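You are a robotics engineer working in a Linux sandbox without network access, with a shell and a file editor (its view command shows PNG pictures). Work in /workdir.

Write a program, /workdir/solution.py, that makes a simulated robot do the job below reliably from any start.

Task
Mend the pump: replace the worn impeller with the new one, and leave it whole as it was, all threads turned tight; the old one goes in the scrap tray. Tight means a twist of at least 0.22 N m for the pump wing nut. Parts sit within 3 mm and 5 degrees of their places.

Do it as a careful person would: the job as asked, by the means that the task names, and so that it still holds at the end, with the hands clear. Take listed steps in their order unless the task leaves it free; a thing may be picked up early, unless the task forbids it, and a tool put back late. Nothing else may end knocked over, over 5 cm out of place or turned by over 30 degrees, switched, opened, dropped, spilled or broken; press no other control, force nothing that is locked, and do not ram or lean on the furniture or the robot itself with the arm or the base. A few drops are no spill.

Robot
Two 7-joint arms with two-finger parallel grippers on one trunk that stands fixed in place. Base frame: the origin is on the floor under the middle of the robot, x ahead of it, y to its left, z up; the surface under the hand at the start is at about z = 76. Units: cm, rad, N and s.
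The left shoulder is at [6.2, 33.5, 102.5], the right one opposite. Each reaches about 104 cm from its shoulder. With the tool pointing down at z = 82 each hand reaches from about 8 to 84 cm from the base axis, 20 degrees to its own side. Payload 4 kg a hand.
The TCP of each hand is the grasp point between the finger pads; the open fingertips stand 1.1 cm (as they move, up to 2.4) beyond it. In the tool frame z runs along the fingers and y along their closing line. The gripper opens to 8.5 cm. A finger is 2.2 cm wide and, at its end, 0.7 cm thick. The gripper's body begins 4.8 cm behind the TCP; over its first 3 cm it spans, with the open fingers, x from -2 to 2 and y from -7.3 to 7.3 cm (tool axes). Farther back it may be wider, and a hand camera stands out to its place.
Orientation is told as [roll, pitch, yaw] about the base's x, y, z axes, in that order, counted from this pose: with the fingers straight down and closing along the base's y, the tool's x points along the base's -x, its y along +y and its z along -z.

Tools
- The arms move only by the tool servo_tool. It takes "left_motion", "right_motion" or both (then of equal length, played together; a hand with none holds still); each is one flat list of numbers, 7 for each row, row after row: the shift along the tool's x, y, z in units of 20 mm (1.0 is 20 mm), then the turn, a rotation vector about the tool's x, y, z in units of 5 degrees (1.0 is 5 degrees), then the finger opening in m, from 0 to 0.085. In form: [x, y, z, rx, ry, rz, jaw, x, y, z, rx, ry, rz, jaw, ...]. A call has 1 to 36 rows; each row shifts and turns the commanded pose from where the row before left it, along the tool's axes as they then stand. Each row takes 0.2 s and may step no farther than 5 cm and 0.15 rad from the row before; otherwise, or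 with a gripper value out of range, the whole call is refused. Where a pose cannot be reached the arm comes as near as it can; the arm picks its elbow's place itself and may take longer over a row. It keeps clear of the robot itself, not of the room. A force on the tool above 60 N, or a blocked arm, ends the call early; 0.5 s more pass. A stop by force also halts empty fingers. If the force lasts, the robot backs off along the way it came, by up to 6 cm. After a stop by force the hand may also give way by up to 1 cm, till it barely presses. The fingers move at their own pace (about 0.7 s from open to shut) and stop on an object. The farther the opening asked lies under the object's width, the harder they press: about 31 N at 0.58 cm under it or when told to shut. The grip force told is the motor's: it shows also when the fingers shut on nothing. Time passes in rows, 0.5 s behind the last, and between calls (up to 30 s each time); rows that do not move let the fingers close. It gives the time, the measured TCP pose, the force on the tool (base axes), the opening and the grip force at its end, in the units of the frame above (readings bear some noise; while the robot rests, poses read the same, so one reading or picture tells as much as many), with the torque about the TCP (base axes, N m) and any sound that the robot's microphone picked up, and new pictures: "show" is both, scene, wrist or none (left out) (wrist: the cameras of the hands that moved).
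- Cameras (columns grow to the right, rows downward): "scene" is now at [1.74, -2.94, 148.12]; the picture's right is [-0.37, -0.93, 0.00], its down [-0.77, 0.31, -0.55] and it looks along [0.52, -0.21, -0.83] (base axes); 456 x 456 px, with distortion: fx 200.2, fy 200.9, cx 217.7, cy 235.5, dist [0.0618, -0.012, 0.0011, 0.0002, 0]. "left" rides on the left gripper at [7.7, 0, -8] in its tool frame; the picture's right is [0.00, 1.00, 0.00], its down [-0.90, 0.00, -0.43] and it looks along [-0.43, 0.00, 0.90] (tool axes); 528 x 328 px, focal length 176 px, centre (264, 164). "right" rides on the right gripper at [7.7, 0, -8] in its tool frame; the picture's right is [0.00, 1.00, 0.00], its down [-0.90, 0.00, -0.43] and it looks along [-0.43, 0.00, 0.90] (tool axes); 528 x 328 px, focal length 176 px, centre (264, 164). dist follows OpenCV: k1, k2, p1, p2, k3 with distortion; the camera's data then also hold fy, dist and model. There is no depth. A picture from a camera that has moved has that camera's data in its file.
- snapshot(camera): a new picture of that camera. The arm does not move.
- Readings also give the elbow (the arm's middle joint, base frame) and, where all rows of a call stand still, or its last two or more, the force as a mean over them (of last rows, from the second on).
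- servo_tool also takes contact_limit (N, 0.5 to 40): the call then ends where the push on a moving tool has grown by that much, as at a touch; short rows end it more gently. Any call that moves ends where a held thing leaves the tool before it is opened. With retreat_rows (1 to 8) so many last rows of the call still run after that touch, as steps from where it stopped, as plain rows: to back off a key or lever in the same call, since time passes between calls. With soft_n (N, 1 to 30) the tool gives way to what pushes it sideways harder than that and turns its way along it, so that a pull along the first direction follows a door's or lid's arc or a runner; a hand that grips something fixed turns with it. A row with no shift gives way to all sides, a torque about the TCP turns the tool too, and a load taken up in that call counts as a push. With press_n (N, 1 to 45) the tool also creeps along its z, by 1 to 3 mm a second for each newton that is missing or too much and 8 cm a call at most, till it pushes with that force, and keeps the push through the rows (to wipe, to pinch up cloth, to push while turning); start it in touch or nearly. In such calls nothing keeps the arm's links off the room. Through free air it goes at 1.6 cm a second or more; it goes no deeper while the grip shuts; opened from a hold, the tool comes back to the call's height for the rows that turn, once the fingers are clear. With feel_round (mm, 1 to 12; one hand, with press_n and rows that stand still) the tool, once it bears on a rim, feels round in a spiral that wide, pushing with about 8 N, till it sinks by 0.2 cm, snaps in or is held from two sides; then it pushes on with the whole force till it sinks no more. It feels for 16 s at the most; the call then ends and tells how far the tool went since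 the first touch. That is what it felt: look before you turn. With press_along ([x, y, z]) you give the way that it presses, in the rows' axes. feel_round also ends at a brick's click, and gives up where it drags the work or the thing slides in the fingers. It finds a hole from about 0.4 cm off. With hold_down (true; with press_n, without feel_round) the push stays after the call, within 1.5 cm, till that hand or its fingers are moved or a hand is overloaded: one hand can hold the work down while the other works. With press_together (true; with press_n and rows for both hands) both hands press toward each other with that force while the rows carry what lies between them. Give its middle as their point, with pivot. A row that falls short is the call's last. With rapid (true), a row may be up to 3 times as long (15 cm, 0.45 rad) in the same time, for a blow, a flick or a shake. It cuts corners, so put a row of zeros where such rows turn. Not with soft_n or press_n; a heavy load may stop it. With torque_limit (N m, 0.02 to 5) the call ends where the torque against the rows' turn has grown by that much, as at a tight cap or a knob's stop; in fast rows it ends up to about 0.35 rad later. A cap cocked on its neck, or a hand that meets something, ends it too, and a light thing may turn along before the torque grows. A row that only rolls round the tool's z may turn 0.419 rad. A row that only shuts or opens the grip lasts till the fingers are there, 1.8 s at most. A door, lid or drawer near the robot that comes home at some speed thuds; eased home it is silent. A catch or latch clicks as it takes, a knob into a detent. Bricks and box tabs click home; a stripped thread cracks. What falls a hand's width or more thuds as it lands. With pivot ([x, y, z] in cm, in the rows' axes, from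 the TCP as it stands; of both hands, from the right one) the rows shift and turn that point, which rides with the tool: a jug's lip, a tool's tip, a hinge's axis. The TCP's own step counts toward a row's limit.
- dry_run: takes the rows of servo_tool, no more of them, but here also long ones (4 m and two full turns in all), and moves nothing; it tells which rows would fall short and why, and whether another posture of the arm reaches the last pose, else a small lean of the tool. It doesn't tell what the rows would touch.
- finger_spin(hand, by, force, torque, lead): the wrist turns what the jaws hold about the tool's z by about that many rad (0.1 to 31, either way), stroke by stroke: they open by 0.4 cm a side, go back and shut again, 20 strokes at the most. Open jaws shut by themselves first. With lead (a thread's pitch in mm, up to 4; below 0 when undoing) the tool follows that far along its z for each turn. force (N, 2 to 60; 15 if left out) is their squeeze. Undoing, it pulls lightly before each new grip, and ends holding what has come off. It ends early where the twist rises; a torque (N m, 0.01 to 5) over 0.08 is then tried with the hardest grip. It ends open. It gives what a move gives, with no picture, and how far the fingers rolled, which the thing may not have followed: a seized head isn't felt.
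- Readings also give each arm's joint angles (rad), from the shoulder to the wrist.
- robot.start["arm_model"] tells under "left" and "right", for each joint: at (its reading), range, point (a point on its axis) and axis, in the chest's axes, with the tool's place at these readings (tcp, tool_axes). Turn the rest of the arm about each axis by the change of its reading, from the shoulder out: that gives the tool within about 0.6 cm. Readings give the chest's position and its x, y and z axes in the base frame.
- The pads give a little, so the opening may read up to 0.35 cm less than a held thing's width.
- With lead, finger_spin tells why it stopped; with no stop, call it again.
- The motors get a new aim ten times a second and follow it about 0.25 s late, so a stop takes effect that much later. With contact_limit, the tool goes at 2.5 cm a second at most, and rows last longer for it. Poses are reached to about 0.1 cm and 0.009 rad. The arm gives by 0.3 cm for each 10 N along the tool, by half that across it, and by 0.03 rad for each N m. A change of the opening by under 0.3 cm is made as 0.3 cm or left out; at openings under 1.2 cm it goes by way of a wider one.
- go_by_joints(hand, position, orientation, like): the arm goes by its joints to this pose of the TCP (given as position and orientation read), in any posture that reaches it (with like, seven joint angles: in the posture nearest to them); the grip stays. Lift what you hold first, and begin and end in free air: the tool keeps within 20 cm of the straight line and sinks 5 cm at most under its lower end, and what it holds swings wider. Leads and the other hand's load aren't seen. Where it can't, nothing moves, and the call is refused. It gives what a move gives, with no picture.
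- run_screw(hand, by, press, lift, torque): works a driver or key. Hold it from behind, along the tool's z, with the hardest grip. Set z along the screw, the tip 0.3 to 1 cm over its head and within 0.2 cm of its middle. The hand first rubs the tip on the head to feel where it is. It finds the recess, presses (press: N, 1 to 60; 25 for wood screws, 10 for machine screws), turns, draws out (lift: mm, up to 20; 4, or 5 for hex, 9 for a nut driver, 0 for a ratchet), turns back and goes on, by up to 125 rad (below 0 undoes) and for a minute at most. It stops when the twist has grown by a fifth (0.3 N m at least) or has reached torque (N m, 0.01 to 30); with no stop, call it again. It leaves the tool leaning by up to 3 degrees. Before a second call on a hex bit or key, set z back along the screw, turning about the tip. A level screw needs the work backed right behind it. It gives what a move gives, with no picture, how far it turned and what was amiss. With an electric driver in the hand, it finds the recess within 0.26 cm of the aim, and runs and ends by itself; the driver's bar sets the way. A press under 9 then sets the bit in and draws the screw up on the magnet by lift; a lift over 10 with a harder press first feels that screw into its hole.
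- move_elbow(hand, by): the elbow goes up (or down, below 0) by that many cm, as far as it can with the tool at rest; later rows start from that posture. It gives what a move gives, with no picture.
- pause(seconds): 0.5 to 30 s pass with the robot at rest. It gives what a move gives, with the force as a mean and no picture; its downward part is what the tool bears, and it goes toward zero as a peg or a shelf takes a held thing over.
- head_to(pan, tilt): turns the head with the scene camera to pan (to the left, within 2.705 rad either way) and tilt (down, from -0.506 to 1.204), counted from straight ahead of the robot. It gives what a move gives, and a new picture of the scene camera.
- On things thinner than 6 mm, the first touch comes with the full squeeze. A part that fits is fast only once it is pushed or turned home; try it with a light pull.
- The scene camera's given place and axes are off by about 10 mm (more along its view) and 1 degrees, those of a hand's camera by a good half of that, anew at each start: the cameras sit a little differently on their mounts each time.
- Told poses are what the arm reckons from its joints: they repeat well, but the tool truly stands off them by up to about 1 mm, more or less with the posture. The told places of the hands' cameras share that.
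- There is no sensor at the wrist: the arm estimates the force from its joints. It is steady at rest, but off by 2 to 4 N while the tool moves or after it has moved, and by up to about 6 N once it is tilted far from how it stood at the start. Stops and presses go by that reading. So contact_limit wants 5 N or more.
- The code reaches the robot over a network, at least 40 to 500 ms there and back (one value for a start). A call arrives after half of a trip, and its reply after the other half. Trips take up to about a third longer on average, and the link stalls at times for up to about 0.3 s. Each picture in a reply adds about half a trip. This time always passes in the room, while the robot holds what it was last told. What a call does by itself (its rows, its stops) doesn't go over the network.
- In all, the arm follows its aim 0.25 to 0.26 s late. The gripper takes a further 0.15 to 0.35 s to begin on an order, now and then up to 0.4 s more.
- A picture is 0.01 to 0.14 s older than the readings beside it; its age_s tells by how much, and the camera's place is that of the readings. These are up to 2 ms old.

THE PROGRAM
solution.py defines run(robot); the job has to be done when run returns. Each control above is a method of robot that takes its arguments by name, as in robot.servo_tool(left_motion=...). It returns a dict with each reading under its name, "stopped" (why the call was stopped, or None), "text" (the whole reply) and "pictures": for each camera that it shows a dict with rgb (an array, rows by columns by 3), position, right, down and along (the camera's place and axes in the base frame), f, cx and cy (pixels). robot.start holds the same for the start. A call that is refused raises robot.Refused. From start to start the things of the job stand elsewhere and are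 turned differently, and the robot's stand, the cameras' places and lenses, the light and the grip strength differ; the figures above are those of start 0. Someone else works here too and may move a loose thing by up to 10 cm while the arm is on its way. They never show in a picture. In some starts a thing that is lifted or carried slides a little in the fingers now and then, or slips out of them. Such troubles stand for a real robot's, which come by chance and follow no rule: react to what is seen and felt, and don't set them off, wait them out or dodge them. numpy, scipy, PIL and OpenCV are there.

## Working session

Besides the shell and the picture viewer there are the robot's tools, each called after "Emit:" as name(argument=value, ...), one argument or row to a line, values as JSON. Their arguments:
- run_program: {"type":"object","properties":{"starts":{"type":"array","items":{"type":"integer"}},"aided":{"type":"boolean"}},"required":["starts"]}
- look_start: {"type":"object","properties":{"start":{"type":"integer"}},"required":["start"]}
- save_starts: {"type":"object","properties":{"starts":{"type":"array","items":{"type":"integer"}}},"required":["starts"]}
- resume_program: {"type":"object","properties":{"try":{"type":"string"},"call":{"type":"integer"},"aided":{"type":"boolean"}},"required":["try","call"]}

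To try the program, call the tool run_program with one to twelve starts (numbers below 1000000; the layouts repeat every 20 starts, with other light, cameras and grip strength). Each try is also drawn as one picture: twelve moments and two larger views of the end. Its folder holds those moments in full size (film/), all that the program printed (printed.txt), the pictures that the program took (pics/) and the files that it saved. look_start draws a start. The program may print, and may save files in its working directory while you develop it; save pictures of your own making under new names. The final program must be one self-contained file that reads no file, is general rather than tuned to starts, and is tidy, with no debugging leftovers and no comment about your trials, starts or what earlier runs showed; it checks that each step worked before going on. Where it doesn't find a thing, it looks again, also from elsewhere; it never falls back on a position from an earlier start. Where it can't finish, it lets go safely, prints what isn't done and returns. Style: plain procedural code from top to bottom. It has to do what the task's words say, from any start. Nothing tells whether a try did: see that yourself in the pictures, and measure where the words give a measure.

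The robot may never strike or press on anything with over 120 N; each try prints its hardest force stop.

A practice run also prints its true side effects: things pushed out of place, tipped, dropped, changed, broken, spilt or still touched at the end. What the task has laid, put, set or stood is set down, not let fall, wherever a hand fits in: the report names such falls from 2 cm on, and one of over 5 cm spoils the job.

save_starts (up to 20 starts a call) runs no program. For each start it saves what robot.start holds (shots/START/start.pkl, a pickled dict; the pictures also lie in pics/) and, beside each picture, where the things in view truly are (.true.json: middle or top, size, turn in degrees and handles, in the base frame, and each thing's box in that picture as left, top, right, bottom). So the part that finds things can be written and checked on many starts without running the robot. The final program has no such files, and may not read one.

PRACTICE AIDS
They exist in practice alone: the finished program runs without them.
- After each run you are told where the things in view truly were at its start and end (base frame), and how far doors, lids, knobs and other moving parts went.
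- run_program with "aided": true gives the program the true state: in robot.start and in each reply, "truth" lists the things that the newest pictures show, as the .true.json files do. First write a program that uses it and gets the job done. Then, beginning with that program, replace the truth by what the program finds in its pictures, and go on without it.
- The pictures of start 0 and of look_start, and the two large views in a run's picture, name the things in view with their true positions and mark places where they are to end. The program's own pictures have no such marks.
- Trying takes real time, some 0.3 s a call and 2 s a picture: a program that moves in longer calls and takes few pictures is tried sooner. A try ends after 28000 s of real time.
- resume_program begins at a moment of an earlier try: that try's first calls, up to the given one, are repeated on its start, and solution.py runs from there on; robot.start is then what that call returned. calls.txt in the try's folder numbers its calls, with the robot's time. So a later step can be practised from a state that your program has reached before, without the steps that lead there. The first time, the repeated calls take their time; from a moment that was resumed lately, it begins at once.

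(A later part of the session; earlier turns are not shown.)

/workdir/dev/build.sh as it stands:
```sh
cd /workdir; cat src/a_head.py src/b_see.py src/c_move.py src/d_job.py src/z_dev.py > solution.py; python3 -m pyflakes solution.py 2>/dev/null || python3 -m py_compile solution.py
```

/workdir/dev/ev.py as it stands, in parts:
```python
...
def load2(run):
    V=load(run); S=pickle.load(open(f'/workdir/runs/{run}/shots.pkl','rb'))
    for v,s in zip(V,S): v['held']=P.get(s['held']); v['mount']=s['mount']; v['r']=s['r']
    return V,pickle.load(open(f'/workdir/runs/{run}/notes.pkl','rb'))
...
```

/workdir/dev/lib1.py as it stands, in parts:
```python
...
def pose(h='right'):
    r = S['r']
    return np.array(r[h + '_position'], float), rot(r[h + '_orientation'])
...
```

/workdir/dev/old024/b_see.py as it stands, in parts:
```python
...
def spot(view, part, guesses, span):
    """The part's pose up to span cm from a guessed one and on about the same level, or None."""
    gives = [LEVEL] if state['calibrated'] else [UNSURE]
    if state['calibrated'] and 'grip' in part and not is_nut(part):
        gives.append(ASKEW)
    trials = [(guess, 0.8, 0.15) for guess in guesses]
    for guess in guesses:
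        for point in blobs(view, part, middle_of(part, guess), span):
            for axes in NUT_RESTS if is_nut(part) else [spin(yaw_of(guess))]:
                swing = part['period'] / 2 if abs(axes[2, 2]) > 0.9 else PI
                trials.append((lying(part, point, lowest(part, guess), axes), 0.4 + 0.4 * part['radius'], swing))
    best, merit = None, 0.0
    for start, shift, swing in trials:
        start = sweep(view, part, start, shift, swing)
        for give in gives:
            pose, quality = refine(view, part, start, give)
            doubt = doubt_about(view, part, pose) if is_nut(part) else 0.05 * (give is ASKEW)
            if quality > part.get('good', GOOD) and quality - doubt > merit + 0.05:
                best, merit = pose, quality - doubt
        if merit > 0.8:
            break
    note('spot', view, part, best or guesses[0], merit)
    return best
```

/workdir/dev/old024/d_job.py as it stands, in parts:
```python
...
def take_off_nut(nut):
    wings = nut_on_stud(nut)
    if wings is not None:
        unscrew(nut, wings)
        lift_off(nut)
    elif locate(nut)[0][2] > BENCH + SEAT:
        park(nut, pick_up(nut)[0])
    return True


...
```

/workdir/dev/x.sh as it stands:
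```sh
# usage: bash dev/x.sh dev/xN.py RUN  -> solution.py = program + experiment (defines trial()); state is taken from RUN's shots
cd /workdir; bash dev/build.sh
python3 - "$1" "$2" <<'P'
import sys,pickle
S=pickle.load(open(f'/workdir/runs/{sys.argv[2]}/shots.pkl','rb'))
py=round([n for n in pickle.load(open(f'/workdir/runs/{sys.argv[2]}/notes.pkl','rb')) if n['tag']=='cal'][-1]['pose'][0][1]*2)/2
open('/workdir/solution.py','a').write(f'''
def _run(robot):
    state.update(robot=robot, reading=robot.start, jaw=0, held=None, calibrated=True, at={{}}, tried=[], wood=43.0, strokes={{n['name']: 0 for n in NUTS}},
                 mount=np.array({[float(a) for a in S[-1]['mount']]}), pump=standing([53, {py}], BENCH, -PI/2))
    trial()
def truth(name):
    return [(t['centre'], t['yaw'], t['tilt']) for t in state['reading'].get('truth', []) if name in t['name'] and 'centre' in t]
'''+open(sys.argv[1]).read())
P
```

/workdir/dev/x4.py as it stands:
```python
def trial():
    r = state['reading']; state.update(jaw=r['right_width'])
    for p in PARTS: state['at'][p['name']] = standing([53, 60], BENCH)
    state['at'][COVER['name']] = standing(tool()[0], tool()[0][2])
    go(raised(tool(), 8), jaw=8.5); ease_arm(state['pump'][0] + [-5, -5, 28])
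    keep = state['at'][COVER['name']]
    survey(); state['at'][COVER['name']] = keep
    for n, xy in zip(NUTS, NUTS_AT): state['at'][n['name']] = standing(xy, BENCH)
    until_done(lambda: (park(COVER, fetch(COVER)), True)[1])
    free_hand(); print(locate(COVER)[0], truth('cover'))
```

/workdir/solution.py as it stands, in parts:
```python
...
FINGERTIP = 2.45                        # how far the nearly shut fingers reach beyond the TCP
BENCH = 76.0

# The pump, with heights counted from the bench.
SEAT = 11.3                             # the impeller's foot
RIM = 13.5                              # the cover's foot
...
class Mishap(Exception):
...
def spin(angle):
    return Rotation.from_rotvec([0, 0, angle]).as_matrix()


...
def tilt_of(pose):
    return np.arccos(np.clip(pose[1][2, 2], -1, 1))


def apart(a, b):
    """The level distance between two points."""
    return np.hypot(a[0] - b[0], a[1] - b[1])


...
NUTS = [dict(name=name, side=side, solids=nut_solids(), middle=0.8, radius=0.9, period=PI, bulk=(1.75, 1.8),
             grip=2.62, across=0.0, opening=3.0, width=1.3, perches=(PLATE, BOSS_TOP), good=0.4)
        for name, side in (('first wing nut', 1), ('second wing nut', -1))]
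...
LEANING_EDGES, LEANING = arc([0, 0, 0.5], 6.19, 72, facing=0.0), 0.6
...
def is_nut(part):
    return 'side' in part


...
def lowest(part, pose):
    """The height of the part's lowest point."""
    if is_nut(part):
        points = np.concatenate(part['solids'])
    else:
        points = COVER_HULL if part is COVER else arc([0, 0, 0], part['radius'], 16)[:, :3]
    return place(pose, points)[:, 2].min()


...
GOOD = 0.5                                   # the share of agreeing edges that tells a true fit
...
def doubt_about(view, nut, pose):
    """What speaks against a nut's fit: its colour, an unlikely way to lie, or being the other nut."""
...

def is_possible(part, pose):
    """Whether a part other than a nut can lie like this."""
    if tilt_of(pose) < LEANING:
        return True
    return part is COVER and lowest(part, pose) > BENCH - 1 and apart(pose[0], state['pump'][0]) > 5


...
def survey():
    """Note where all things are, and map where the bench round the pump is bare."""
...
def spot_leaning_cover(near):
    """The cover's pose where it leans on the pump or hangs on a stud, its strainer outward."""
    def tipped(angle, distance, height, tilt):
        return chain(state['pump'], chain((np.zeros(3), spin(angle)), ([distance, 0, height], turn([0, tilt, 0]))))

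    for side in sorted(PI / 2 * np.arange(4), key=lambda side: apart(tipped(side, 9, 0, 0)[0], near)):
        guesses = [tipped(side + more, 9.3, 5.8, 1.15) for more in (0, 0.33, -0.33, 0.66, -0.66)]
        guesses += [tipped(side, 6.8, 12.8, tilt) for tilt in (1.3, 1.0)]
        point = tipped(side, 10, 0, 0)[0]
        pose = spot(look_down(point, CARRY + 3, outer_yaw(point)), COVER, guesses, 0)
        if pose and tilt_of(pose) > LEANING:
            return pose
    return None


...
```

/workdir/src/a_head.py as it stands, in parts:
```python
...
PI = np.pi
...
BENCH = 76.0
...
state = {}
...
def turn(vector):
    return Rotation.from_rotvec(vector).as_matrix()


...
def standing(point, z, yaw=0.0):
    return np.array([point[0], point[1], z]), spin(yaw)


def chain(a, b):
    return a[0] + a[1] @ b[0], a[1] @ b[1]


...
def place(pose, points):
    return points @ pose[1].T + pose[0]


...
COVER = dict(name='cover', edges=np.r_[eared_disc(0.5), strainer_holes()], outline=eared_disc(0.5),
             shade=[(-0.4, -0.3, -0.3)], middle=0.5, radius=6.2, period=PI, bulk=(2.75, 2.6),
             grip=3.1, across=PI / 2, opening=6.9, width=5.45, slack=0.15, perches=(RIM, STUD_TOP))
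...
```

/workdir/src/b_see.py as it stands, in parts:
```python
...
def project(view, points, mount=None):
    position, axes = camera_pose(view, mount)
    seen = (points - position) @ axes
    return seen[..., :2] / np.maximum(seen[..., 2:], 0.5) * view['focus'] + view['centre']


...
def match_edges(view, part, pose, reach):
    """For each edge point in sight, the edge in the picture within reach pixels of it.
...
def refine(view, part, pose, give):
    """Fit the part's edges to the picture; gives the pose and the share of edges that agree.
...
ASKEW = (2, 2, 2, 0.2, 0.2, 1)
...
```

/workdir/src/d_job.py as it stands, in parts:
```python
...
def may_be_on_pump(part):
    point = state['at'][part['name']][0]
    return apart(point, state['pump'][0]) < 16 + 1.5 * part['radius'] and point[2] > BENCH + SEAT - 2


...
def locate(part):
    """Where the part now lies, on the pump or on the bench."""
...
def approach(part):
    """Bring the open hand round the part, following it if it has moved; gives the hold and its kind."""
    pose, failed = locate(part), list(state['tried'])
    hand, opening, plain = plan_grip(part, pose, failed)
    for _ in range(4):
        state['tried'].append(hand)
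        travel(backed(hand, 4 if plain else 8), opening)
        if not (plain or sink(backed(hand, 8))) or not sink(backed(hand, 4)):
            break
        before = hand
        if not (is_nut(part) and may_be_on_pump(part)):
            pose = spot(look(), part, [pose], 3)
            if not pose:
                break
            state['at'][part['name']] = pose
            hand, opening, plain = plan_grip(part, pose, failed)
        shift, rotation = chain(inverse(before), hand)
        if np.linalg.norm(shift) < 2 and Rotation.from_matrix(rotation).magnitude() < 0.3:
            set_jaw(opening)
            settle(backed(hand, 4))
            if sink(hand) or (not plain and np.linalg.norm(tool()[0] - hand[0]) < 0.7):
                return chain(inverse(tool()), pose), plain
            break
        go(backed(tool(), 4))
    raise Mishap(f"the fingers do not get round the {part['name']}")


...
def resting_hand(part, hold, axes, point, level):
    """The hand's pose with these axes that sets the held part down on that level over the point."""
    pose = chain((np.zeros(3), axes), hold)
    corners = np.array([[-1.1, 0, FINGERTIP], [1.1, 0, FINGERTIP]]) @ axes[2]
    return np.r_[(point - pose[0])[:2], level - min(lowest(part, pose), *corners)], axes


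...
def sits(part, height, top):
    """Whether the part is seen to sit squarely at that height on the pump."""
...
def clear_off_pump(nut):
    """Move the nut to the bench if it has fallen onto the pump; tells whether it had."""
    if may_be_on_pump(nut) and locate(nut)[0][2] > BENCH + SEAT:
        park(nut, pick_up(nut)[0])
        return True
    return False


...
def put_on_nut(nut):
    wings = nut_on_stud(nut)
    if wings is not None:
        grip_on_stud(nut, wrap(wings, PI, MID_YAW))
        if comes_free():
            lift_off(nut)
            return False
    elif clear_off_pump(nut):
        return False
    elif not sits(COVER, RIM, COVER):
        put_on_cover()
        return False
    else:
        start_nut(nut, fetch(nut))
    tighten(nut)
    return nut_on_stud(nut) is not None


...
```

```bash
cd /workdir; grep -v '^      c' runs/025_start11/log.txt | cut -c1-130; awk '/spot #(7|8) /{n++} n' runs/025_start11/log.txt | grep '^      c' | sed -n 2,16p | cut -c1-135
```

```text
422    spot #0 scrap tray [ 73.26 -27.77  75.99] -89.1 0.0 q0.68
422    spot #0 new impeller [ 39.57 -21.71  76.01] -59.2 0.0 q0.84
432    spot #1 cover [ 53.  -17.5  89.5] -90.0 0.0 q0.00
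440    spot #2 cover [ 53.  -17.5  89.5] -90.0 0.0 q0.00
448    spot #3 cover [53.  -8.2 81.8] 90.0 65.9 q0.00
452    spot #4 cover [ 43.7 -17.5  81.8] 180.0 65.9 q0.00
459    spot #5 cover [ 62.3 -17.5  81.8] 0.0 65.9 q0.00
463    spot #6 cover [ 53.  -26.8  81.8] -90.0 65.9 q0.00
470    spot #7 cover [49.92  3.8  78.55] -41.7 180.0 q0.90
482    spot #8 cover [50.98  4.42 78.37] -51.7 177.2 q0.64
494    spot #9 cover [50.35  3.85 78.41] -43.3 176.6 q0.65
505    spot #10 cover [51.07  4.44 78.4 ] -51.9 177.4 q0.77
517    spot #11 cover [50.39  3.88 78.44] -44.4 177.4 q0.67
544 MISHAP <lambda> stopped in row 16 (right hand): the held thing left the tool; the comm [44.09, -54.26, 82.21] 0.0
562    spot #12 cover [ 43.42 -46.81  75.97] 88.1 0.1 q0.95
573    spot #13 cover [ 43.42 -46.82  76.01] 88.4 0.0 q0.90
583    held #14 cover [ 43.4  -46.82  80.  ] 88.4 0.3 q0.84
611    spot #15 cover [ 44.07 -41.44  75.94] 93.5 0.1 q0.97
      c23 t479 [40.43, 12.3, 85.71] [0.007, -0.599, -0.731] F[2 0 0] T0.09 w3.76 q[ 1.  -0.4  0.8]  
      c24 t481 [42.09, 10.69, 82.36] [-0.003, -0.602, -0.726] F[0 0 0] T0.25 w3.76 q[ 1.  -0.3  0.8]  
      c25 t482 [42.1, 10.69, 82.35] [-0.002, -0.6, -0.726] F[0 0 0] T0.24 w3.76 q[ 1.  -0.3  0.8]  
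      c27 t483 [40.42, 12.17, 85.71] [-0.002, -0.6, -0.726] F[1 0 0] T0.2 w3.76 q[ 1.  -0.4  0.8]  
      c28 t485 [43.11, 14.38, 97.03] [0.0, 0.002, -0.902] F[ 1 -1  0] T-0.07 w3.76 q[ 0.7 -0.6  1.1]  
      c29 t491 [43.14, 14.3, 85.4] [0.002, -0.606, -0.902] F[1 0 1] T0.05 w3.76 q[ 1.1 -0.3  0.9]  
      c30 t493 [44.5, 12.63, 82.08] [-0.003, -0.597, -0.899] F[1 1 1] T-0.04 w3.76 q[ 1.  -0.3  0.8]  
      c31 t494 [44.52, 12.63, 82.07] [-0.004, -0.597, -0.901] F[1 1 1] T-0.04 w3.76 q[ 1.  -0.3  0.8]  
      c33 t495 [43.07, 14.36, 85.45] [-0.004, -0.597, -0.901] F[1 0 0] T0.1 w3.76 q[ 1.1 -0.3  0.9]  
      c34 t497 [41.08, 12.53, 97.01] [0.007, 0.0, -0.756] F[1 0 0] T-0.04 w3.76 q[ 0.6 -0.7  1.2]  
      c35 t502 [41.12, 12.5, 85.38] [-0.009, -0.604, -0.749] F[2 0 1] T0.09 w3.76 q[ 1.  -0.4  0.8]  
      c36 t505 [42.8, 10.96, 82.2] [0.0, -0.6, -0.756] F[1 0 1] T0.13 w3.76 q[ 1.  -0.3  0.8]  
      c37 t505 [42.79, 10.97, 82.21] [0.0, -0.598, -0.755] F[ 1 -1  2] T0.13 w3.76 q[ 1.  -0.3  0.8]  
      c39 t507 [41.12, 12.52, 85.5] [0.002, -0.598, -0.754] F[0 0 0] T0.14 w3.76 q[ 1.  -0.4  0.8]  
      c40 t509 [43.25, 14.38, 96.93] [-0.002, 0.005, -0.902] F[ 0 -1 -1] T-0.1 w3.76 q[ 0.7 -0.6  1.1]  
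```

```bash
cd /workdir; python3 - <<'E'
def sub(fn,a,b):
    s=open(fn).read(); assert s.count(a)==1,(fn,a,s.count(a)); open(fn,'w').write(s.replace(a,b))
D='src/d_job.py'
sub(D,'''        if not (is_nut(part) and may_be_on_pump(part)):
''','''        if not (may_be_on_pump(part) if is_nut(part) else tilt_of(pose) > LEANING):
''')
sub(D,'''    corners = np.array([[-1.1, 0, FINGERTIP], [1.1, 0, FINGERTIP]]) @ axes[2]
    return np.r_[(point - pose[0])[:2], level - min(lowest(part, pose), *corners)], axes
''','''    settled = pose[0] - part['radius'] * np.tan(tilt_of(pose) / 2) * pose[1][:, 2]
    corners = np.array([[-1.1, 0, FINGERTIP], [1.1, 0, FINGERTIP]]) @ axes[2]
    return np.r_[(point - settled)[:2], level - min(lowest(part, pose), *corners)], axes
''')
E
bash dev/x.sh dev/x4.py 018_start8; echo "NUTS_AT = [(51, -33.5), (51, -1.5)]" >> solution.py
```

```text
(no output)
```

Emit:
resume_program(
  try="018_start8",
  call=135,
  aided=true,
)

```text
start 8: the program ran to its end; ended at 509 s after 58 calls; force stops 0; side effects: none; picture: runs/026_start8/film.png
truly, at the start (base frame, cm): new impeller middle [41.8, -35.7, 77.4], turned 36.0 degrees; strainer cover middle [53.0, -17.5, 90.8], turned -90.0 degrees; pump wing nut middle [53.0, -10.7, 90.9], turned -90.0 degrees; pump wing nut middle [53.0, -24.3, 90.9], turned -90.0 degrees; scrap tray top [67.9, -35.1, 76.4], turned -97.0 degrees; plant label middle [74.2, 9.0, 122.8], turned -92.0 degrees; plant label middle [74.2, 12.0, 122.8], turned -87.0 degrees; labels drawer middle [75.6, 9.2, 123.9], slid to 0.0 (shut 0.0, open 11.2); seed tin middle [73.3, 10.5, 129.6], turned -90.0 degrees; zinnia drawer middle [75.6, 9.2, 130.1], slid to 0.0 (shut 0.0, open 11.2); seed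 tin middle [73.3, 21.0, 123.4], turned -87.0 degrees; spare sump pump middle [54.3, -17.5, 83.4], turned -90.0 degrees; sunflower drawer middle [75.6, 19.7, 123.9], slid to 0.0 (shut 0.0, open 11.2); dill drawer middle [75.6, 9.2, 136.3], slid to -0.0 (shut 0.0, open 11.2); aster drawer middle [75.6, 19.7, 130.1], slid to -0.0 (shut 0.0, open 11.2); can press ram middle [78.8, -25.0, 121.1], slid to -0.0 (shut 0.0, open 13.0)
truly, at the end (base frame, cm): new impeller middle [41.8, -35.7, 77.4], turned 36.0 degrees; strainer cover middle [51.0, 10.6, 77.3], turned 90.0 degrees; pump wing nut middle [50.9, -1.5, 76.9], turned 180.0 degrees; pump wing nut middle [51.0, -33.5, 76.9], turned 179.0 degrees; worn impeller middle [53.1, -17.5, 88.7], turned -91.0 degrees; scrap tray top [67.9, -35.1, 76.4], turned -97.0 degrees; pump leaflet middle [73.6, 6.5, 89.3], turned -90.0 degrees; spare sump pump middle [54.4, -17.5, 83.4], turned -91.0 degrees; plant label middle [74.2, 9.0, 122.8], turned -92.0 degrees; seed tin middle [73.3, 21.0, 123.4], turned -87.0 degrees; labels drawer middle [75.6, 9.2, 123.9], slid to 0.0 (shut 0.0, open 11.2); sunflower drawer middle [75.6, 19.7, 123.9], slid to 0.0 (shut 0.0, open 11.2); seed tin middle [73.3, 10.5, 129.6], turned -90.0 degrees; seed tin middle [73.3, 21.0, 129.6], turned -88.0 degrees; oily rag middle [58.0, 43.9, 76.7], its own corners [[45.7, 55.1, 76.5], [45.9, 34.3, 76.3], [69.6, 32.0, 76.3], [70.2, 55.7, 76.5]], 85% lying open; zinnia drawer middle [75.6, 9.2, 130.1], slid to 0.0 (shut 0.0, open 11.2)
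truly, parts that move: labels drawer slides from 0 (shut) to 112 (open) mm: 0 at the start, 0 to 0 on the way, 0 at the end; zinnia drawer slides from 0 (shut) to 112 (open) mm: 0 at the start, 0 to 0 on the way, 0 at the end; sunflower drawer slides from 0 (shut) to 112 (open) mm: 0 at the start, 0 to 0 on the way, 0 at the end; dill drawer slides from 0 (shut) to 112 (open) mm: -0 at the start, -0 to -0 on the way, -0 at the end; aster drawer slides from 0 (shut) to 112 (open) mm: -0 at the start, -0 to -0 on the way, -0 at the end; can press ram slides from 0 (shut) to 130 (open) mm: -0 at the start, -0 to -0 on the way, -0 at the end
[50.95 10.57 75.95] [([51.0, 10.6, 77.3], 90.0, 0)]
```

```bash
cd /workdir; awk '/cover/{n++} n' runs/026_start8/log.txt | grep -vE '^      c.* w8.5' | sed -n 1,24p | cut -c1-125; bash dev/x.sh dev/x4.py 018_start19; echo "NUTS_AT = [(51.2, -38.6), (51, -6.5)]" >> solution.py
```

```text
398    spot #1 cover [ 53.  -17.5  89.5] -90.0 0.0 q0.00
406    spot #2 cover [ 53.  -17.5  89.5] -90.0 0.0 q0.00
414    spot #3 cover [ 53.18 -11.59  88.64] 90.6 80.0 q0.64
      c14 t417 [50.92, -2.1, 96.93] [-0.004, -0.004, -1.9] F[ 0 -1 -2] T-0.14 w7.71 q[ 0.4 -0.4  0.5]  
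      c15 t419 [50.98, -2.22, 94.38] [0.712, -0.711, -2.186] F[ 4 -3 -2] T-0.4 w7.71 q[ 1.  -0.   0.2]  
      c16 t421 [51.97, -5.26, 91.84] [0.698, -0.712, -2.177] F[ 3 -3  1] T-0.29 w7.71 q[ 0.9 -0.   0.2]  
      c17 t422 [51.96, -5.25, 91.84] [0.698, -0.712, -2.177] F[ 3 -3  1] T-0.29 w7.71 q[ 0.9 -0.   0.2]  
      c18 t423 [51.93, -5.26, 92.1] [0.71, -0.71, -2.183] F[ 4 -1 -1] T-0.51 w7.71 q[ 0.9 -0.   0.2]  
      c19 t424 [51.96, -5.27, 91.92] [0.702, -0.721, -2.179] F[ 2 -2  0] T-0.27 w7.71 q[ 0.9 -0.   0.2]  
      c20 t425 [51.9, -5.32, 91.96] [0.71, -0.71, -2.192] F[ 4 -1  0] T-0.34 w7.71 q[ 0.9 -0.   0.2]  
      c21 t426 [51.97, -5.24, 91.98] [0.7, -0.713, -2.171] F[ 5 -3  0] T-0.42 w7.71 q[ 0.9 -0.   0.2]  
      c22 t428 [53.0, -8.43, 89.64] [0.71, -0.712, -2.187] F[ 4 -2 -1] T-0.36 w7.71 q[ 0.9 -0.   0.1]  
      c23 t430 [52.97, -8.41, 89.64] [0.71, -0.712, -2.187] F[ 4 -2 -1] T-0.37 w5.36 q[ 0.9 -0.   0.1]  
      c24 t433 [50.98, -2.15, 94.18] [0.71, -0.714, -2.187] F[ 4 -2 -2] T-0.57 w5.36 q[ 1.  -0.   0.2]  
      c26 t437 [50.57, 10.53, 99.23] [0.003, -0.002, -3.141] F[ 1 -2 -1] T-0.13 w5.36 q[ 0.7 -0.1 -0.8]  
      c27 t445 [50.54, 10.48, 81.22] [0.001, 0.519, 3.142] F[ 2  0 -1] T0.09 w5.36 q[ 1.1  0.3 -1.4]  
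      c28 t449 [50.54, 10.48, 79.27] [-0.005, 0.518, 3.136] F[ 3  2 -1] T-0.41 w5.36 q[ 1.2  0.3 -1.4] stopped in row 12 (rig
      c29 t450 [50.55, 10.49, 79.26] [0.003, 0.515, 3.14] F[ 3  3 -1] T-0.33 w6.88 q[ 1.2  0.3 -1.4]  
      c30 t451 [50.5, 10.45, 83.36] [-0.002, 0.52, 3.138] F[ 2  1 -2] T-0.13 w6.88 q[ 1.1  0.3 -1.3]  
      c31 t455 [51.02, 10.51, 97.95] [0.003, -0.002, -1.497] F[ 3 -1 -1] T-0.09 w6.88 q[ 0.7 -0.3  0.8]  
      c32 t456 [51.0, 10.51, 97.94] [0.004, -0.002, -1.499] F[ 3 -2 -1] T-0.1 w6.88 q[ 0.7 -0.3  0.8]  
456    spot #4 cover [51.01 10.5  75.96] 10.4 0.1 q0.94
      c34 t458 [51.05, 10.57, 97.04] [-0.004, -0.005, -1.386] F[ 2  1 -1] T0.05 w6.88 q[ 0.7 -0.3  0.9]  
      c35 t464 [51.0, 10.51, 82.94] [0.0, 0.0, -1.389] F[ 1 -2  2] T0.0 w6.88 q[ 0.6 -0.3  0.8]  
```

Emit:
resume_program(
  try="018_start19",
  call=315,
  aided=true,
)

```text
start 19: the program ran to its end; ended at 882 s after 43 calls; force stops 0; side effects: none; picture: runs/027_start19/film.png
truly, at the start (base frame, cm): new impeller middle [41.7, -43.2, 77.4], turned 95.0 degrees; strainer cover middle [53.0, -22.5, 90.8], turned -90.0 degrees; pump wing nut middle [53.0, -15.7, 90.9], turned -90.0 degrees; pump wing nut middle [53.0, -29.3, 90.9], turned -90.0 degrees; scrap tray top [63.7, -42.0, 76.4], turned -75.0 degrees; labels drawer middle [75.6, 4.2, 123.9], slid to 0.0 (shut 0.0, open 11.2); spare sump pump middle [54.3, -22.5, 83.4], turned -90.0 degrees; pump leaflet middle [73.3, 3.3, 89.3], turned -89.0 degrees; zinnia drawer middle [75.6, 4.2, 130.1], slid to 0.0 (shut 0.0, open 11.2); seed tin middle [73.3, 16.0, 123.4], turned -87.0 degrees; sunflower drawer middle [75.6, 14.7, 123.9], slid to 0.0 (shut 0.0, open 11.2); seed tin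 middle [73.3, 5.5, 135.8], turned -87.0 degrees; seed tin middle [73.3, 16.0, 129.6], turned -88.0 degrees; can press ram middle [78.8, -30.0, 121.1], slid to -0.0 (shut 0.0, open 13.0); dill drawer middle [75.6, 4.2, 136.3], slid to -0.0 (shut 0.0, open 11.2); aster drawer middle [75.6, 14.7, 130.1], slid to -0.0 (shut 0.0, open 11.2)
truly, at the end (base frame, cm): new impeller middle [53.0, -22.6, 88.7], turned 89.0 degrees; strainer cover middle [47.1, -14.7, 82.0], turned -126.0 degrees; pump wing nut middle [51.2, -38.6, 76.9], turned 179.0 degrees; pump wing nut middle [51.0, -6.5, 76.9], turned 179.0 degrees; worn impeller middle [63.5, -42.0, 77.8], turned -120.0 degrees; scrap tray top [63.7, -42.0, 76.4], turned -75.0 degrees; spare sump pump middle [54.3, -22.6, 83.4], turned -91.0 degrees; scrap tray middle [63.7, -42.0, 77.1], turned -75.0 degrees; can press ram middle [78.8, -30.0, 121.1], slid to -0.0 (shut 0.0, open 13.0); oily rag middle [58.0, 38.9, 76.7], its own corners [[45.7, 50.1, 76.5], [45.9, 29.3, 76.3], [69.6, 27.0, 76.3], [70.2, 50.7, 76.5]], 85% lying open; marigold drawer middle [75.6, 25.2, 123.9], slid to 0.0 (shut 0.0, open 11.2); seed tin middle [73.3, 16.0, 123.4], turned -87.0 degrees; pump leaflet middle [73.3, 3.3, 89.3], turned -89.0 degrees
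truly, parts that move: labels drawer slides from 0 (shut) to 112 (open) mm: 0 at the start, 0 to 0 on the way, 0 at the end; zinnia drawer slides from 0 (shut) to 112 (open) mm: 0 at the start, 0 to 0 on the way, 0 at the end; sunflower drawer slides from 0 (shut) to 112 (open) mm: 0 at the start, 0 to 0 on the way, 0 at the end; can press ram slides from 0 (shut) to 130 (open) mm: -0 at the start, -0 to -0 on the way, -0 at the end; dill drawer slides from 0 (shut) to 112 (open) mm: -0 at the start, -0 to -0 on the way, -0 at the end; aster drawer slides from 0 (shut) to 112 (open) mm: -0 at the start, -0 to -0 on the way, -0 at the end; boot dryer timer dial turns from 0 (shut) to 120 (open) degrees: 0 at the start, 0 to 0 on the way, 0 at the end; marigold drawer slides from 0 (shut) to 112 (open) mm: 0 at the start, 0 to 0 on the way, 0 at the end
            ~~~~~^^^^^^^
  File "solution.py", line 998, in fetch
    hold, plain = pick_up(part)
                  ~~~~~~~^^^^^^
  File "solution.py", line 986, in pick_up
    hold, plain = approach(part)
                  ~~~~~~~~^^^^^^
  File "solution.py", line 960, in approach
    hand, opening, plain = plan_grip(part, pose, failed)
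                           ~~~~~~~~~^^^^^^^^^^^^^^^^^^^^
  File "solution.py", line 927, in plan_grip
    return easiest(options)
  File "solution.py", line 878, in easiest
    raise Trouble('a part is out of reach')
<run_path>.Trouble: a part is out of reach
```

```bash
cd /workdir; grep -v '^      c' runs/027_start19/log.txt | grep spot | cut -c1-100; cat dev/redo.py | head -40
```

```text
782    spot #0 scrap tray [ 53.  -22.5  76. ] -90.0 0.0 q0.00
787    spot #1 scrap tray [ 53.  -22.5  76. ] -90.0 0.0 q0.00
790    spot #2 scrap tray [ 53.  -22.5  76. ] -90.0 0.0 q0.00
793    spot #3 scrap tray [ 51. -30.  76.] -90.0 0.0 q0.00
798    spot #4 scrap tray [ 29.62 -28.03  76.  ] -89.9 0.0 q0.53
798    spot #4 new impeller [ 53.  -22.5  76. ] -90.0 0.0 q0.00
802    spot #5 new impeller [ 53.  -22.5  76. ] -90.0 0.0 q0.00
805    spot #6 new impeller [ 53.  -22.5  76. ] -90.0 0.0 q0.00
808    spot #7 new impeller [ 51. -30.  76.] -90.0 0.0 q0.00
812    spot #8 new impeller [ 51. -12.  76.] -90.0 0.0 q0.00
817    spot #9 new impeller [ 63.74 -42.14  76.  ] -60.3 0.0 q0.72
824    spot #10 cover [ 53.  -22.5  89.5] -90.0 0.0 q0.00
833    spot #11 cover [ 53.  -22.5  89.5] -90.0 0.0 q0.00
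844    spot #12 cover [ 43.7 -22.5  81.8] 180.0 65.9 q0.00
849    spot #13 cover [ 53.  -13.2  81.8] 90.0 65.9 q0.00
856    spot #14 cover [ 53.  -31.8  81.8] -90.0 65.9 q0.00
861    spot #15 cover [ 62.3 -22.5  81.8] 0.0 65.9 q0.00
868    spot #16 cover [ 44.51 -22.42  76.  ] 0.0 0.0 q0.00
874    spot #17 cover [ 44.51 -22.42  76.  ] 0.0 0.0 q0.00
878    spot #18 cover [ 63.82 -38.81  79.5 ] 53.7 166.2 q0.50
# re-run the noted fits from their noted poses with the present code
exec(open('dev/ev.py').read().split("if __name__")[0])
WOOD={}
def wood_of(V):
    v=V[9] if len(V)>40 and V[9]['tool'][0][2]>105 else V[1]
    rgb=v['rgb']; r,g,b=[rgb[...,k]+1 for k in range(3)]
    m=(r>1.05*g)&(r<1.65*g)&(g>1.2*b)&(r>140); return np.median(yellowness(rgb)[m])
if __name__=='__main__':
  G={}
  for d in sorted(sum([glob.glob(f'/workdir/runs/{a}_*') for a in sys.argv[1:]],[])):
    V,N=load2(d.split('/')[-1]); state['wood']=wood_of(V)
    for n in N:
        v=V[n['shot']]; part=P[n['part']]; state['mount']=n['mount']
        ts=[t for t in v['truth'] if TN[n['part']] in t['name'] and 'centre' in t]
        if n['tag']=='cal' or not ts or n['quality']<0.3: continue
        give={'held':HELD_NUT if is_nut(part) else HELD,'nut on':(0.1, 0.1, 0.4, 0.004, 0.004, 1),'sits':(1,1,1,.05,.05,1)}.get(n['tag'],LEVEL if n['shot']>1 else UNSURE)
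        pose,q=refine(v,part,n['pose'],give)
        t=true(v,TN[n['part']],pose[0]); up=tilt_of(pose)<0.5
        e=err(pose,t,part); e[:2]=(v['tool'][1].T@np.r_[e[:2],0])[:2]
        if not up: e[:2]=(middle_of(part,pose)-t[0])[:2]; e[2:]=0
        ok=np.hypot(*e[:2])<0.8 or n['shot']<2
        near=np.linalg.norm(v['tool'][0]-pose[0])<9
        G.setdefault((n['tag'],n['part'].split(' ',1)[1] if is_nut(part) else n['part'],'true' if ok else 'FALSE','near' if near else 'far',up),[]).append(np.r_[e,n['quality'],q])
  for k in sorted(G):
    a=np.array(G[k]); print(k,len(a),'med',np.median(a[:,:5],0),'max',abs(a[:,:2]).max(0),'q old',np.percentile(a[:,5],[0,50,100]),'new',np.percentile(a[:,6],[0,50,100]))
```

```bash
cd /workdir; bash dev/build.sh; cat > dev/t5.py <<'E'
exec(open('dev/redo.py').read().split("if __name__=='__main__':")[0])
import sys
ims=[]
for run,shots,py,g in (('027_start19',(10,11,12,13),-22.5,(np.radians(127),8.7,5.5,1.15)),('026_start8',(1,2,3),-17.5,(PI/2,5.9,12.6,1.4))):
    V,N=load2(run); state.update(mount=N[-1]['mount'],pump=standing([53,py],BENCH,-PI/2),calibrated=True,wood=43)
    guess=chain(standing([53,py],BENCH,g[0]),(np.array([g[1],0,g[2]]),turn([0,g[3],0])))
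    for k in shots:
        v=V[k]; pose,q=refine(v,COVER,guess,ASKEW)
        m=match_edges(v,COVER,pose,2.5)
        print(run,k,pose[0]-guess[0],np.degrees(tilt_of(pose)).round(),round(q,2),len(m[0]),m[3].sum())
        im=np.ascontiguousarray(cv2.resize(v['rgb'].astype(np.uint8),None,fx=2,fy=2,interpolation=cv2.INTER_CUBIC))
        for p in project(v,place(pose,m[0])): cv2.circle(im,(int(p[0]*2+.5),int(p[1]*2+.5)),1,(255,0,255),-1)
        c=(project(v,pose[0])*2).astype(int); c=np.clip(c,[150,150],[906,506])
        ims.append(im[c[1]-150:c[1]+150,c[0]-150:c[0]+150])
ims.append(ims[-1]*0)
cv2.imwrite('dev/a.png',np.concatenate([np.concatenate(ims[:4],1),np.concatenate(ims[4:8],1)],0)[...,::-1])
E
python3 dev/t5.py
```

```text
027_start19 10 [-0.04 -0.05 -0.01] 65.0 0.5 72 68
027_start19 11 [ 0.29 -0.75  0.05] 71.0 0.31 72 45
027_start19 12 [-0.1   0.04  0.3 ] 64.0 0.44 66 62
027_start19 13 [-0.08 -0.22 -0.17] 66.0 0.71 72 62
026_start8 1 [ 0.14  0.05 -0.02] 81.0 0.64 72 50
026_start8 2 [ 0.15 -0.36  0.28] 86.0 0.56 72 52
026_start8 3 [0.17 0.01 0.02] 80.0 0.72 72 62
```

View /workdir/dev/a.png

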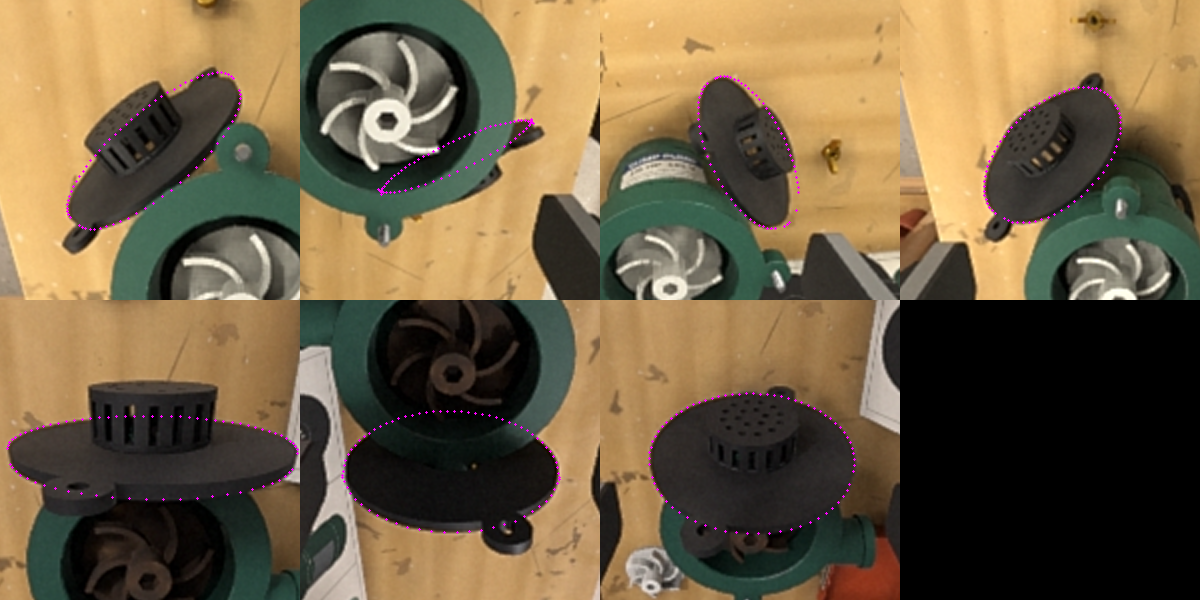

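```bash
cd /workdir; python3 - <<'E'
def sub(fn,a,b):
    s=open(fn).read(); assert s.count(a)==1,(fn,a,s.count(a)); open(fn,'w').write(s.replace(a,b))
A,B,C,D=('src/%s.py'%n for n in ('a_head','b_see','c_move','d_job'))
sub(D,'''        return chain(state['pump'], chain((np.zeros(3), spin(angle)), ([distance, 0, height], turn([0, tilt, 0]))))
''','''        return chain(state['pump'], (spin(angle) @ [0, -distance, height], spin(angle) @ turn([tilt, 0, 0])))
''')
sub(D,"tipped(side + more, 9.3, 5.8, 1.15) for more in (0, 0.33, -0.33, 0.66, -0.66)]","tipped(side + more, 8.8, 5.6, 1.15) for more in (0, 0.33, -0.33, 0.66, -0.66)]")
sub(D,"tipped(side, 6.8, 12.8, tilt) for tilt in (1.3, 1.0)]","tipped(side, 6.1, 12.6, tilt) for tilt in (1.4, 1.15)]")
sub(B,'''def is_possible(part, pose):
    """Whether a part other than a nut can lie like this."""
    if tilt_of(pose) < LEANING:
        return True
    return part is COVER and lowest(part, pose) > BENCH - 1 and apart(pose[0], state['pump'][0]) > 5
''','''def is_credible(part, pose, quality):
    """Whether the fit is good enough, and shows the part in a way in which it can lie."""
    if quality <= part.get('good', GOOD) or pose[0][0] < FRONT - 1:
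        return False
    if is_nut(part) or tilt_of(pose) < LEANING:
        return True
    return (part is COVER and state['calibrated'] and quality > 0.58
            and lowest(part, pose) > BENCH - 1 and apart(pose[0], state['pump'][0]) > 4)
''')
sub(B,'''            if is_nut(part):
                doubt = doubt_about(view, part, pose)
            else:
                doubt = 0.05 * (give is ASKEW) if is_possible(part, pose) else np.inf
            if quality > part.get('good', GOOD) and quality - doubt > merit + 0.05:
''','''            doubt = doubt_about(view, part, pose) if is_nut(part) else 0.05 * (give is ASKEW)
            if is_credible(part, pose, quality) and quality - doubt > merit + 0.05:
''')
sub(A,"BENCH = 76.0\n","BENCH, FRONT = 76.0, 35.0               # the bench's height and the x of its front edge\n")
s=open('dev/x4.py').read()
s=s.replace("    survey(); state","    if SPECIAL:\n        global find\n        f = find; find = lambda part, *a: standing(SPECIAL[part['name']], BENCH)\n    survey()\n    if SPECIAL: find = f\n    state")
open('dev/x4.py','w').write(s)
E
bash dev/x.sh dev/x4.py 018_start19; echo "NUTS_AT = [(51.2, -38.6), (51, -6.5)]; SPECIAL = {'scrap tray': (63.7, -42), 'new impeller': (63.7, -42)}" >> solution.py
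```

```text
(no output)
```

Emit:
resume_program(
  try="018_start19",
  call=315,
  aided=true,
)

```text
start 19: the program ran to its end; ended at 917 s after 57 calls; force stops 0; side effects: none; picture: runs/028_start19/film.png
truly, at the start (base frame, cm): new impeller middle [41.7, -43.2, 77.4], turned 95.0 degrees; strainer cover middle [53.0, -22.5, 90.8], turned -90.0 degrees; pump wing nut middle [53.0, -15.7, 90.9], turned -90.0 degrees; pump wing nut middle [53.0, -29.3, 90.9], turned -90.0 degrees; scrap tray top [63.7, -42.0, 76.4], turned -75.0 degrees; labels drawer middle [75.6, 4.2, 123.9], slid to 0.0 (shut 0.0, open 11.2); spare sump pump middle [54.3, -22.5, 83.4], turned -90.0 degrees; pump leaflet middle [73.3, 3.3, 89.3], turned -89.0 degrees; zinnia drawer middle [75.6, 4.2, 130.1], slid to 0.0 (shut 0.0, open 11.2); seed tin middle [73.3, 16.0, 123.4], turned -87.0 degrees; sunflower drawer middle [75.6, 14.7, 123.9], slid to 0.0 (shut 0.0, open 11.2); seed tin middle [73.3, 5.5, 135.8], turned -87.0 degrees; seed tin middle [73.3, 16.0, 129.6], turned -88.0 degrees; can press ram middle [78.8, -30.0, 121.1], slid to -0.0 (shut 0.0, open 13.0); dill drawer middle [75.6, 4.2, 136.3], slid to -0.0 (shut 0.0, open 11.2); aster drawer middle [75.6, 14.7, 130.1], slid to -0.0 (shut 0.0, open 11.2)
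truly, at the end (base frame, cm): new impeller middle [53.0, -22.6, 88.7], turned 89.0 degrees; strainer cover middle [49.0, 5.0, 77.3], turned -90.0 degrees; pump wing nut middle [51.0, -6.5, 76.9], turned 179.0 degrees; worn impeller middle [63.5, -42.0, 77.8], turned -120.0 degrees; scrap tray top [63.7, -42.0, 76.4], turned -75.0 degrees; pump leaflet middle [73.3, 3.3, 89.3], turned -89.0 degrees; spare sump pump middle [54.3, -22.6, 83.4], turned -91.0 degrees; seed tin middle [73.3, 16.0, 123.4], turned -87.0 degrees; labels drawer middle [75.6, 4.2, 123.9], slid to 0.0 (shut 0.0, open 11.2); sunflower drawer middle [75.6, 14.7, 123.9], slid to 0.0 (shut 0.0, open 11.2); seed tin middle [73.3, 5.5, 129.6], turned -90.0 degrees; oily rag middle [58.0, 38.9, 76.7], its own corners [[45.7, 50.1, 76.5], [45.9, 29.3, 76.3], [69.6, 27.0, 76.3], [70.2, 50.7, 76.5]], 85% lying open; seed tin middle [73.3, 16.0, 129.6], turned -88.0 degrees; zinnia drawer middle [75.6, 4.2, 130.1], slid to 0.0 (shut 0.0, open 11.2); marigold drawer middle [75.6, 25.2, 123.9], slid to 0.0 (shut 0.0, open 11.2); aster drawer middle [75.6, 14.7, 130.1], slid to -0.0 (shut 0.0, open 11.2)
truly, parts that move: labels drawer slides from 0 (shut) to 112 (open) mm: 0 at the start, 0 to 0 on the way, 0 at the end; zinnia drawer slides from 0 (shut) to 112 (open) mm: 0 at the start, 0 to 0 on the way, 0 at the end; sunflower drawer slides from 0 (shut) to 112 (open) mm: 0 at the start, 0 to 0 on the way, 0 at the end; can press ram slides from 0 (shut) to 130 (open) mm: -0 at the start, -0 to -0 on the way, -0 at the end; dill drawer slides from 0 (shut) to 112 (open) mm: -0 at the start, -0 to -0 on the way, -0 at the end; aster drawer slides from 0 (shut) to 112 (open) mm: -0 at the start, -0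 to -0 on the way, -0 at the end; marigold drawer slides from 0 (shut) to 112 (open) mm: 0 at the start, 0 to 0 on the way, 0 at the end
[49.    4.99 75.97] [([49.0, 5.0, 77.3], -90.0, 0)]
```

```bash
cd /workdir; grep -v '^      c' runs/028_start19/log.txt | cut -c1-130
```

```text
783    spot #0 scrap tray [ 53.  -22.5  76. ] -90.0 0.0 q0.00
783    spot #0 new impeller [ 53.  -22.5  76. ] -90.0 0.0 q0.00
792    spot #1 cover [ 53.  -22.5  89.5] -90.0 0.0 q0.00
800    spot #2 cover [ 53.  -22.5  89.5] -90.0 0.0 q0.00
811    spot #3 cover [ 44.2 -22.5  81.6] -90.0 65.9 q0.00
816    spot #4 cover [ 47.73 -15.72  81.55] -148.4 66.0 q0.72
864    spot #5 cover [49.03  5.19 75.98] -135.5 0.0 q0.98
877    spot #6 cover [49.03  5.18 76.02] -135.4 0.1 q0.99
886    held #7 cover [48.94  5.16 79.97] -135.4 0.2 q0.96
917    spot #8 cover [49.    4.99 75.97] -90.2 0.0 q1.00
```

```bash
cd /workdir; python3 - <<'E'
def sub(fn,a,b):
    s=open(fn).read(); assert s.count(a)==1,(fn,a,s.count(a)); open(fn,'w').write(s.replace(a,b))
D='src/d_job.py'
sub(D,"    if may_be_on_pump(nut) and locate(nut)[0][2] > BENCH + SEAT:","    if locate(nut)[0][2] > BENCH + SEAT:")
sub(D,"    elif clear_off_pump(nut):","    elif may_be_on_pump(nut) and clear_off_pump(nut):")
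sub(D,"    elif not sits(COVER, RIM, COVER):","    elif nut is NUTS[0] and not sits(COVER, RIM, COVER):")
E
bash dev/build.sh; cat dev/x2.py >> solution.py; echo "SEED = 1; LIMIT = {'cover': 2, 'new impeller': 1, 'worn impeller': 1}" >> solution.py
```

```text
(no output)
```

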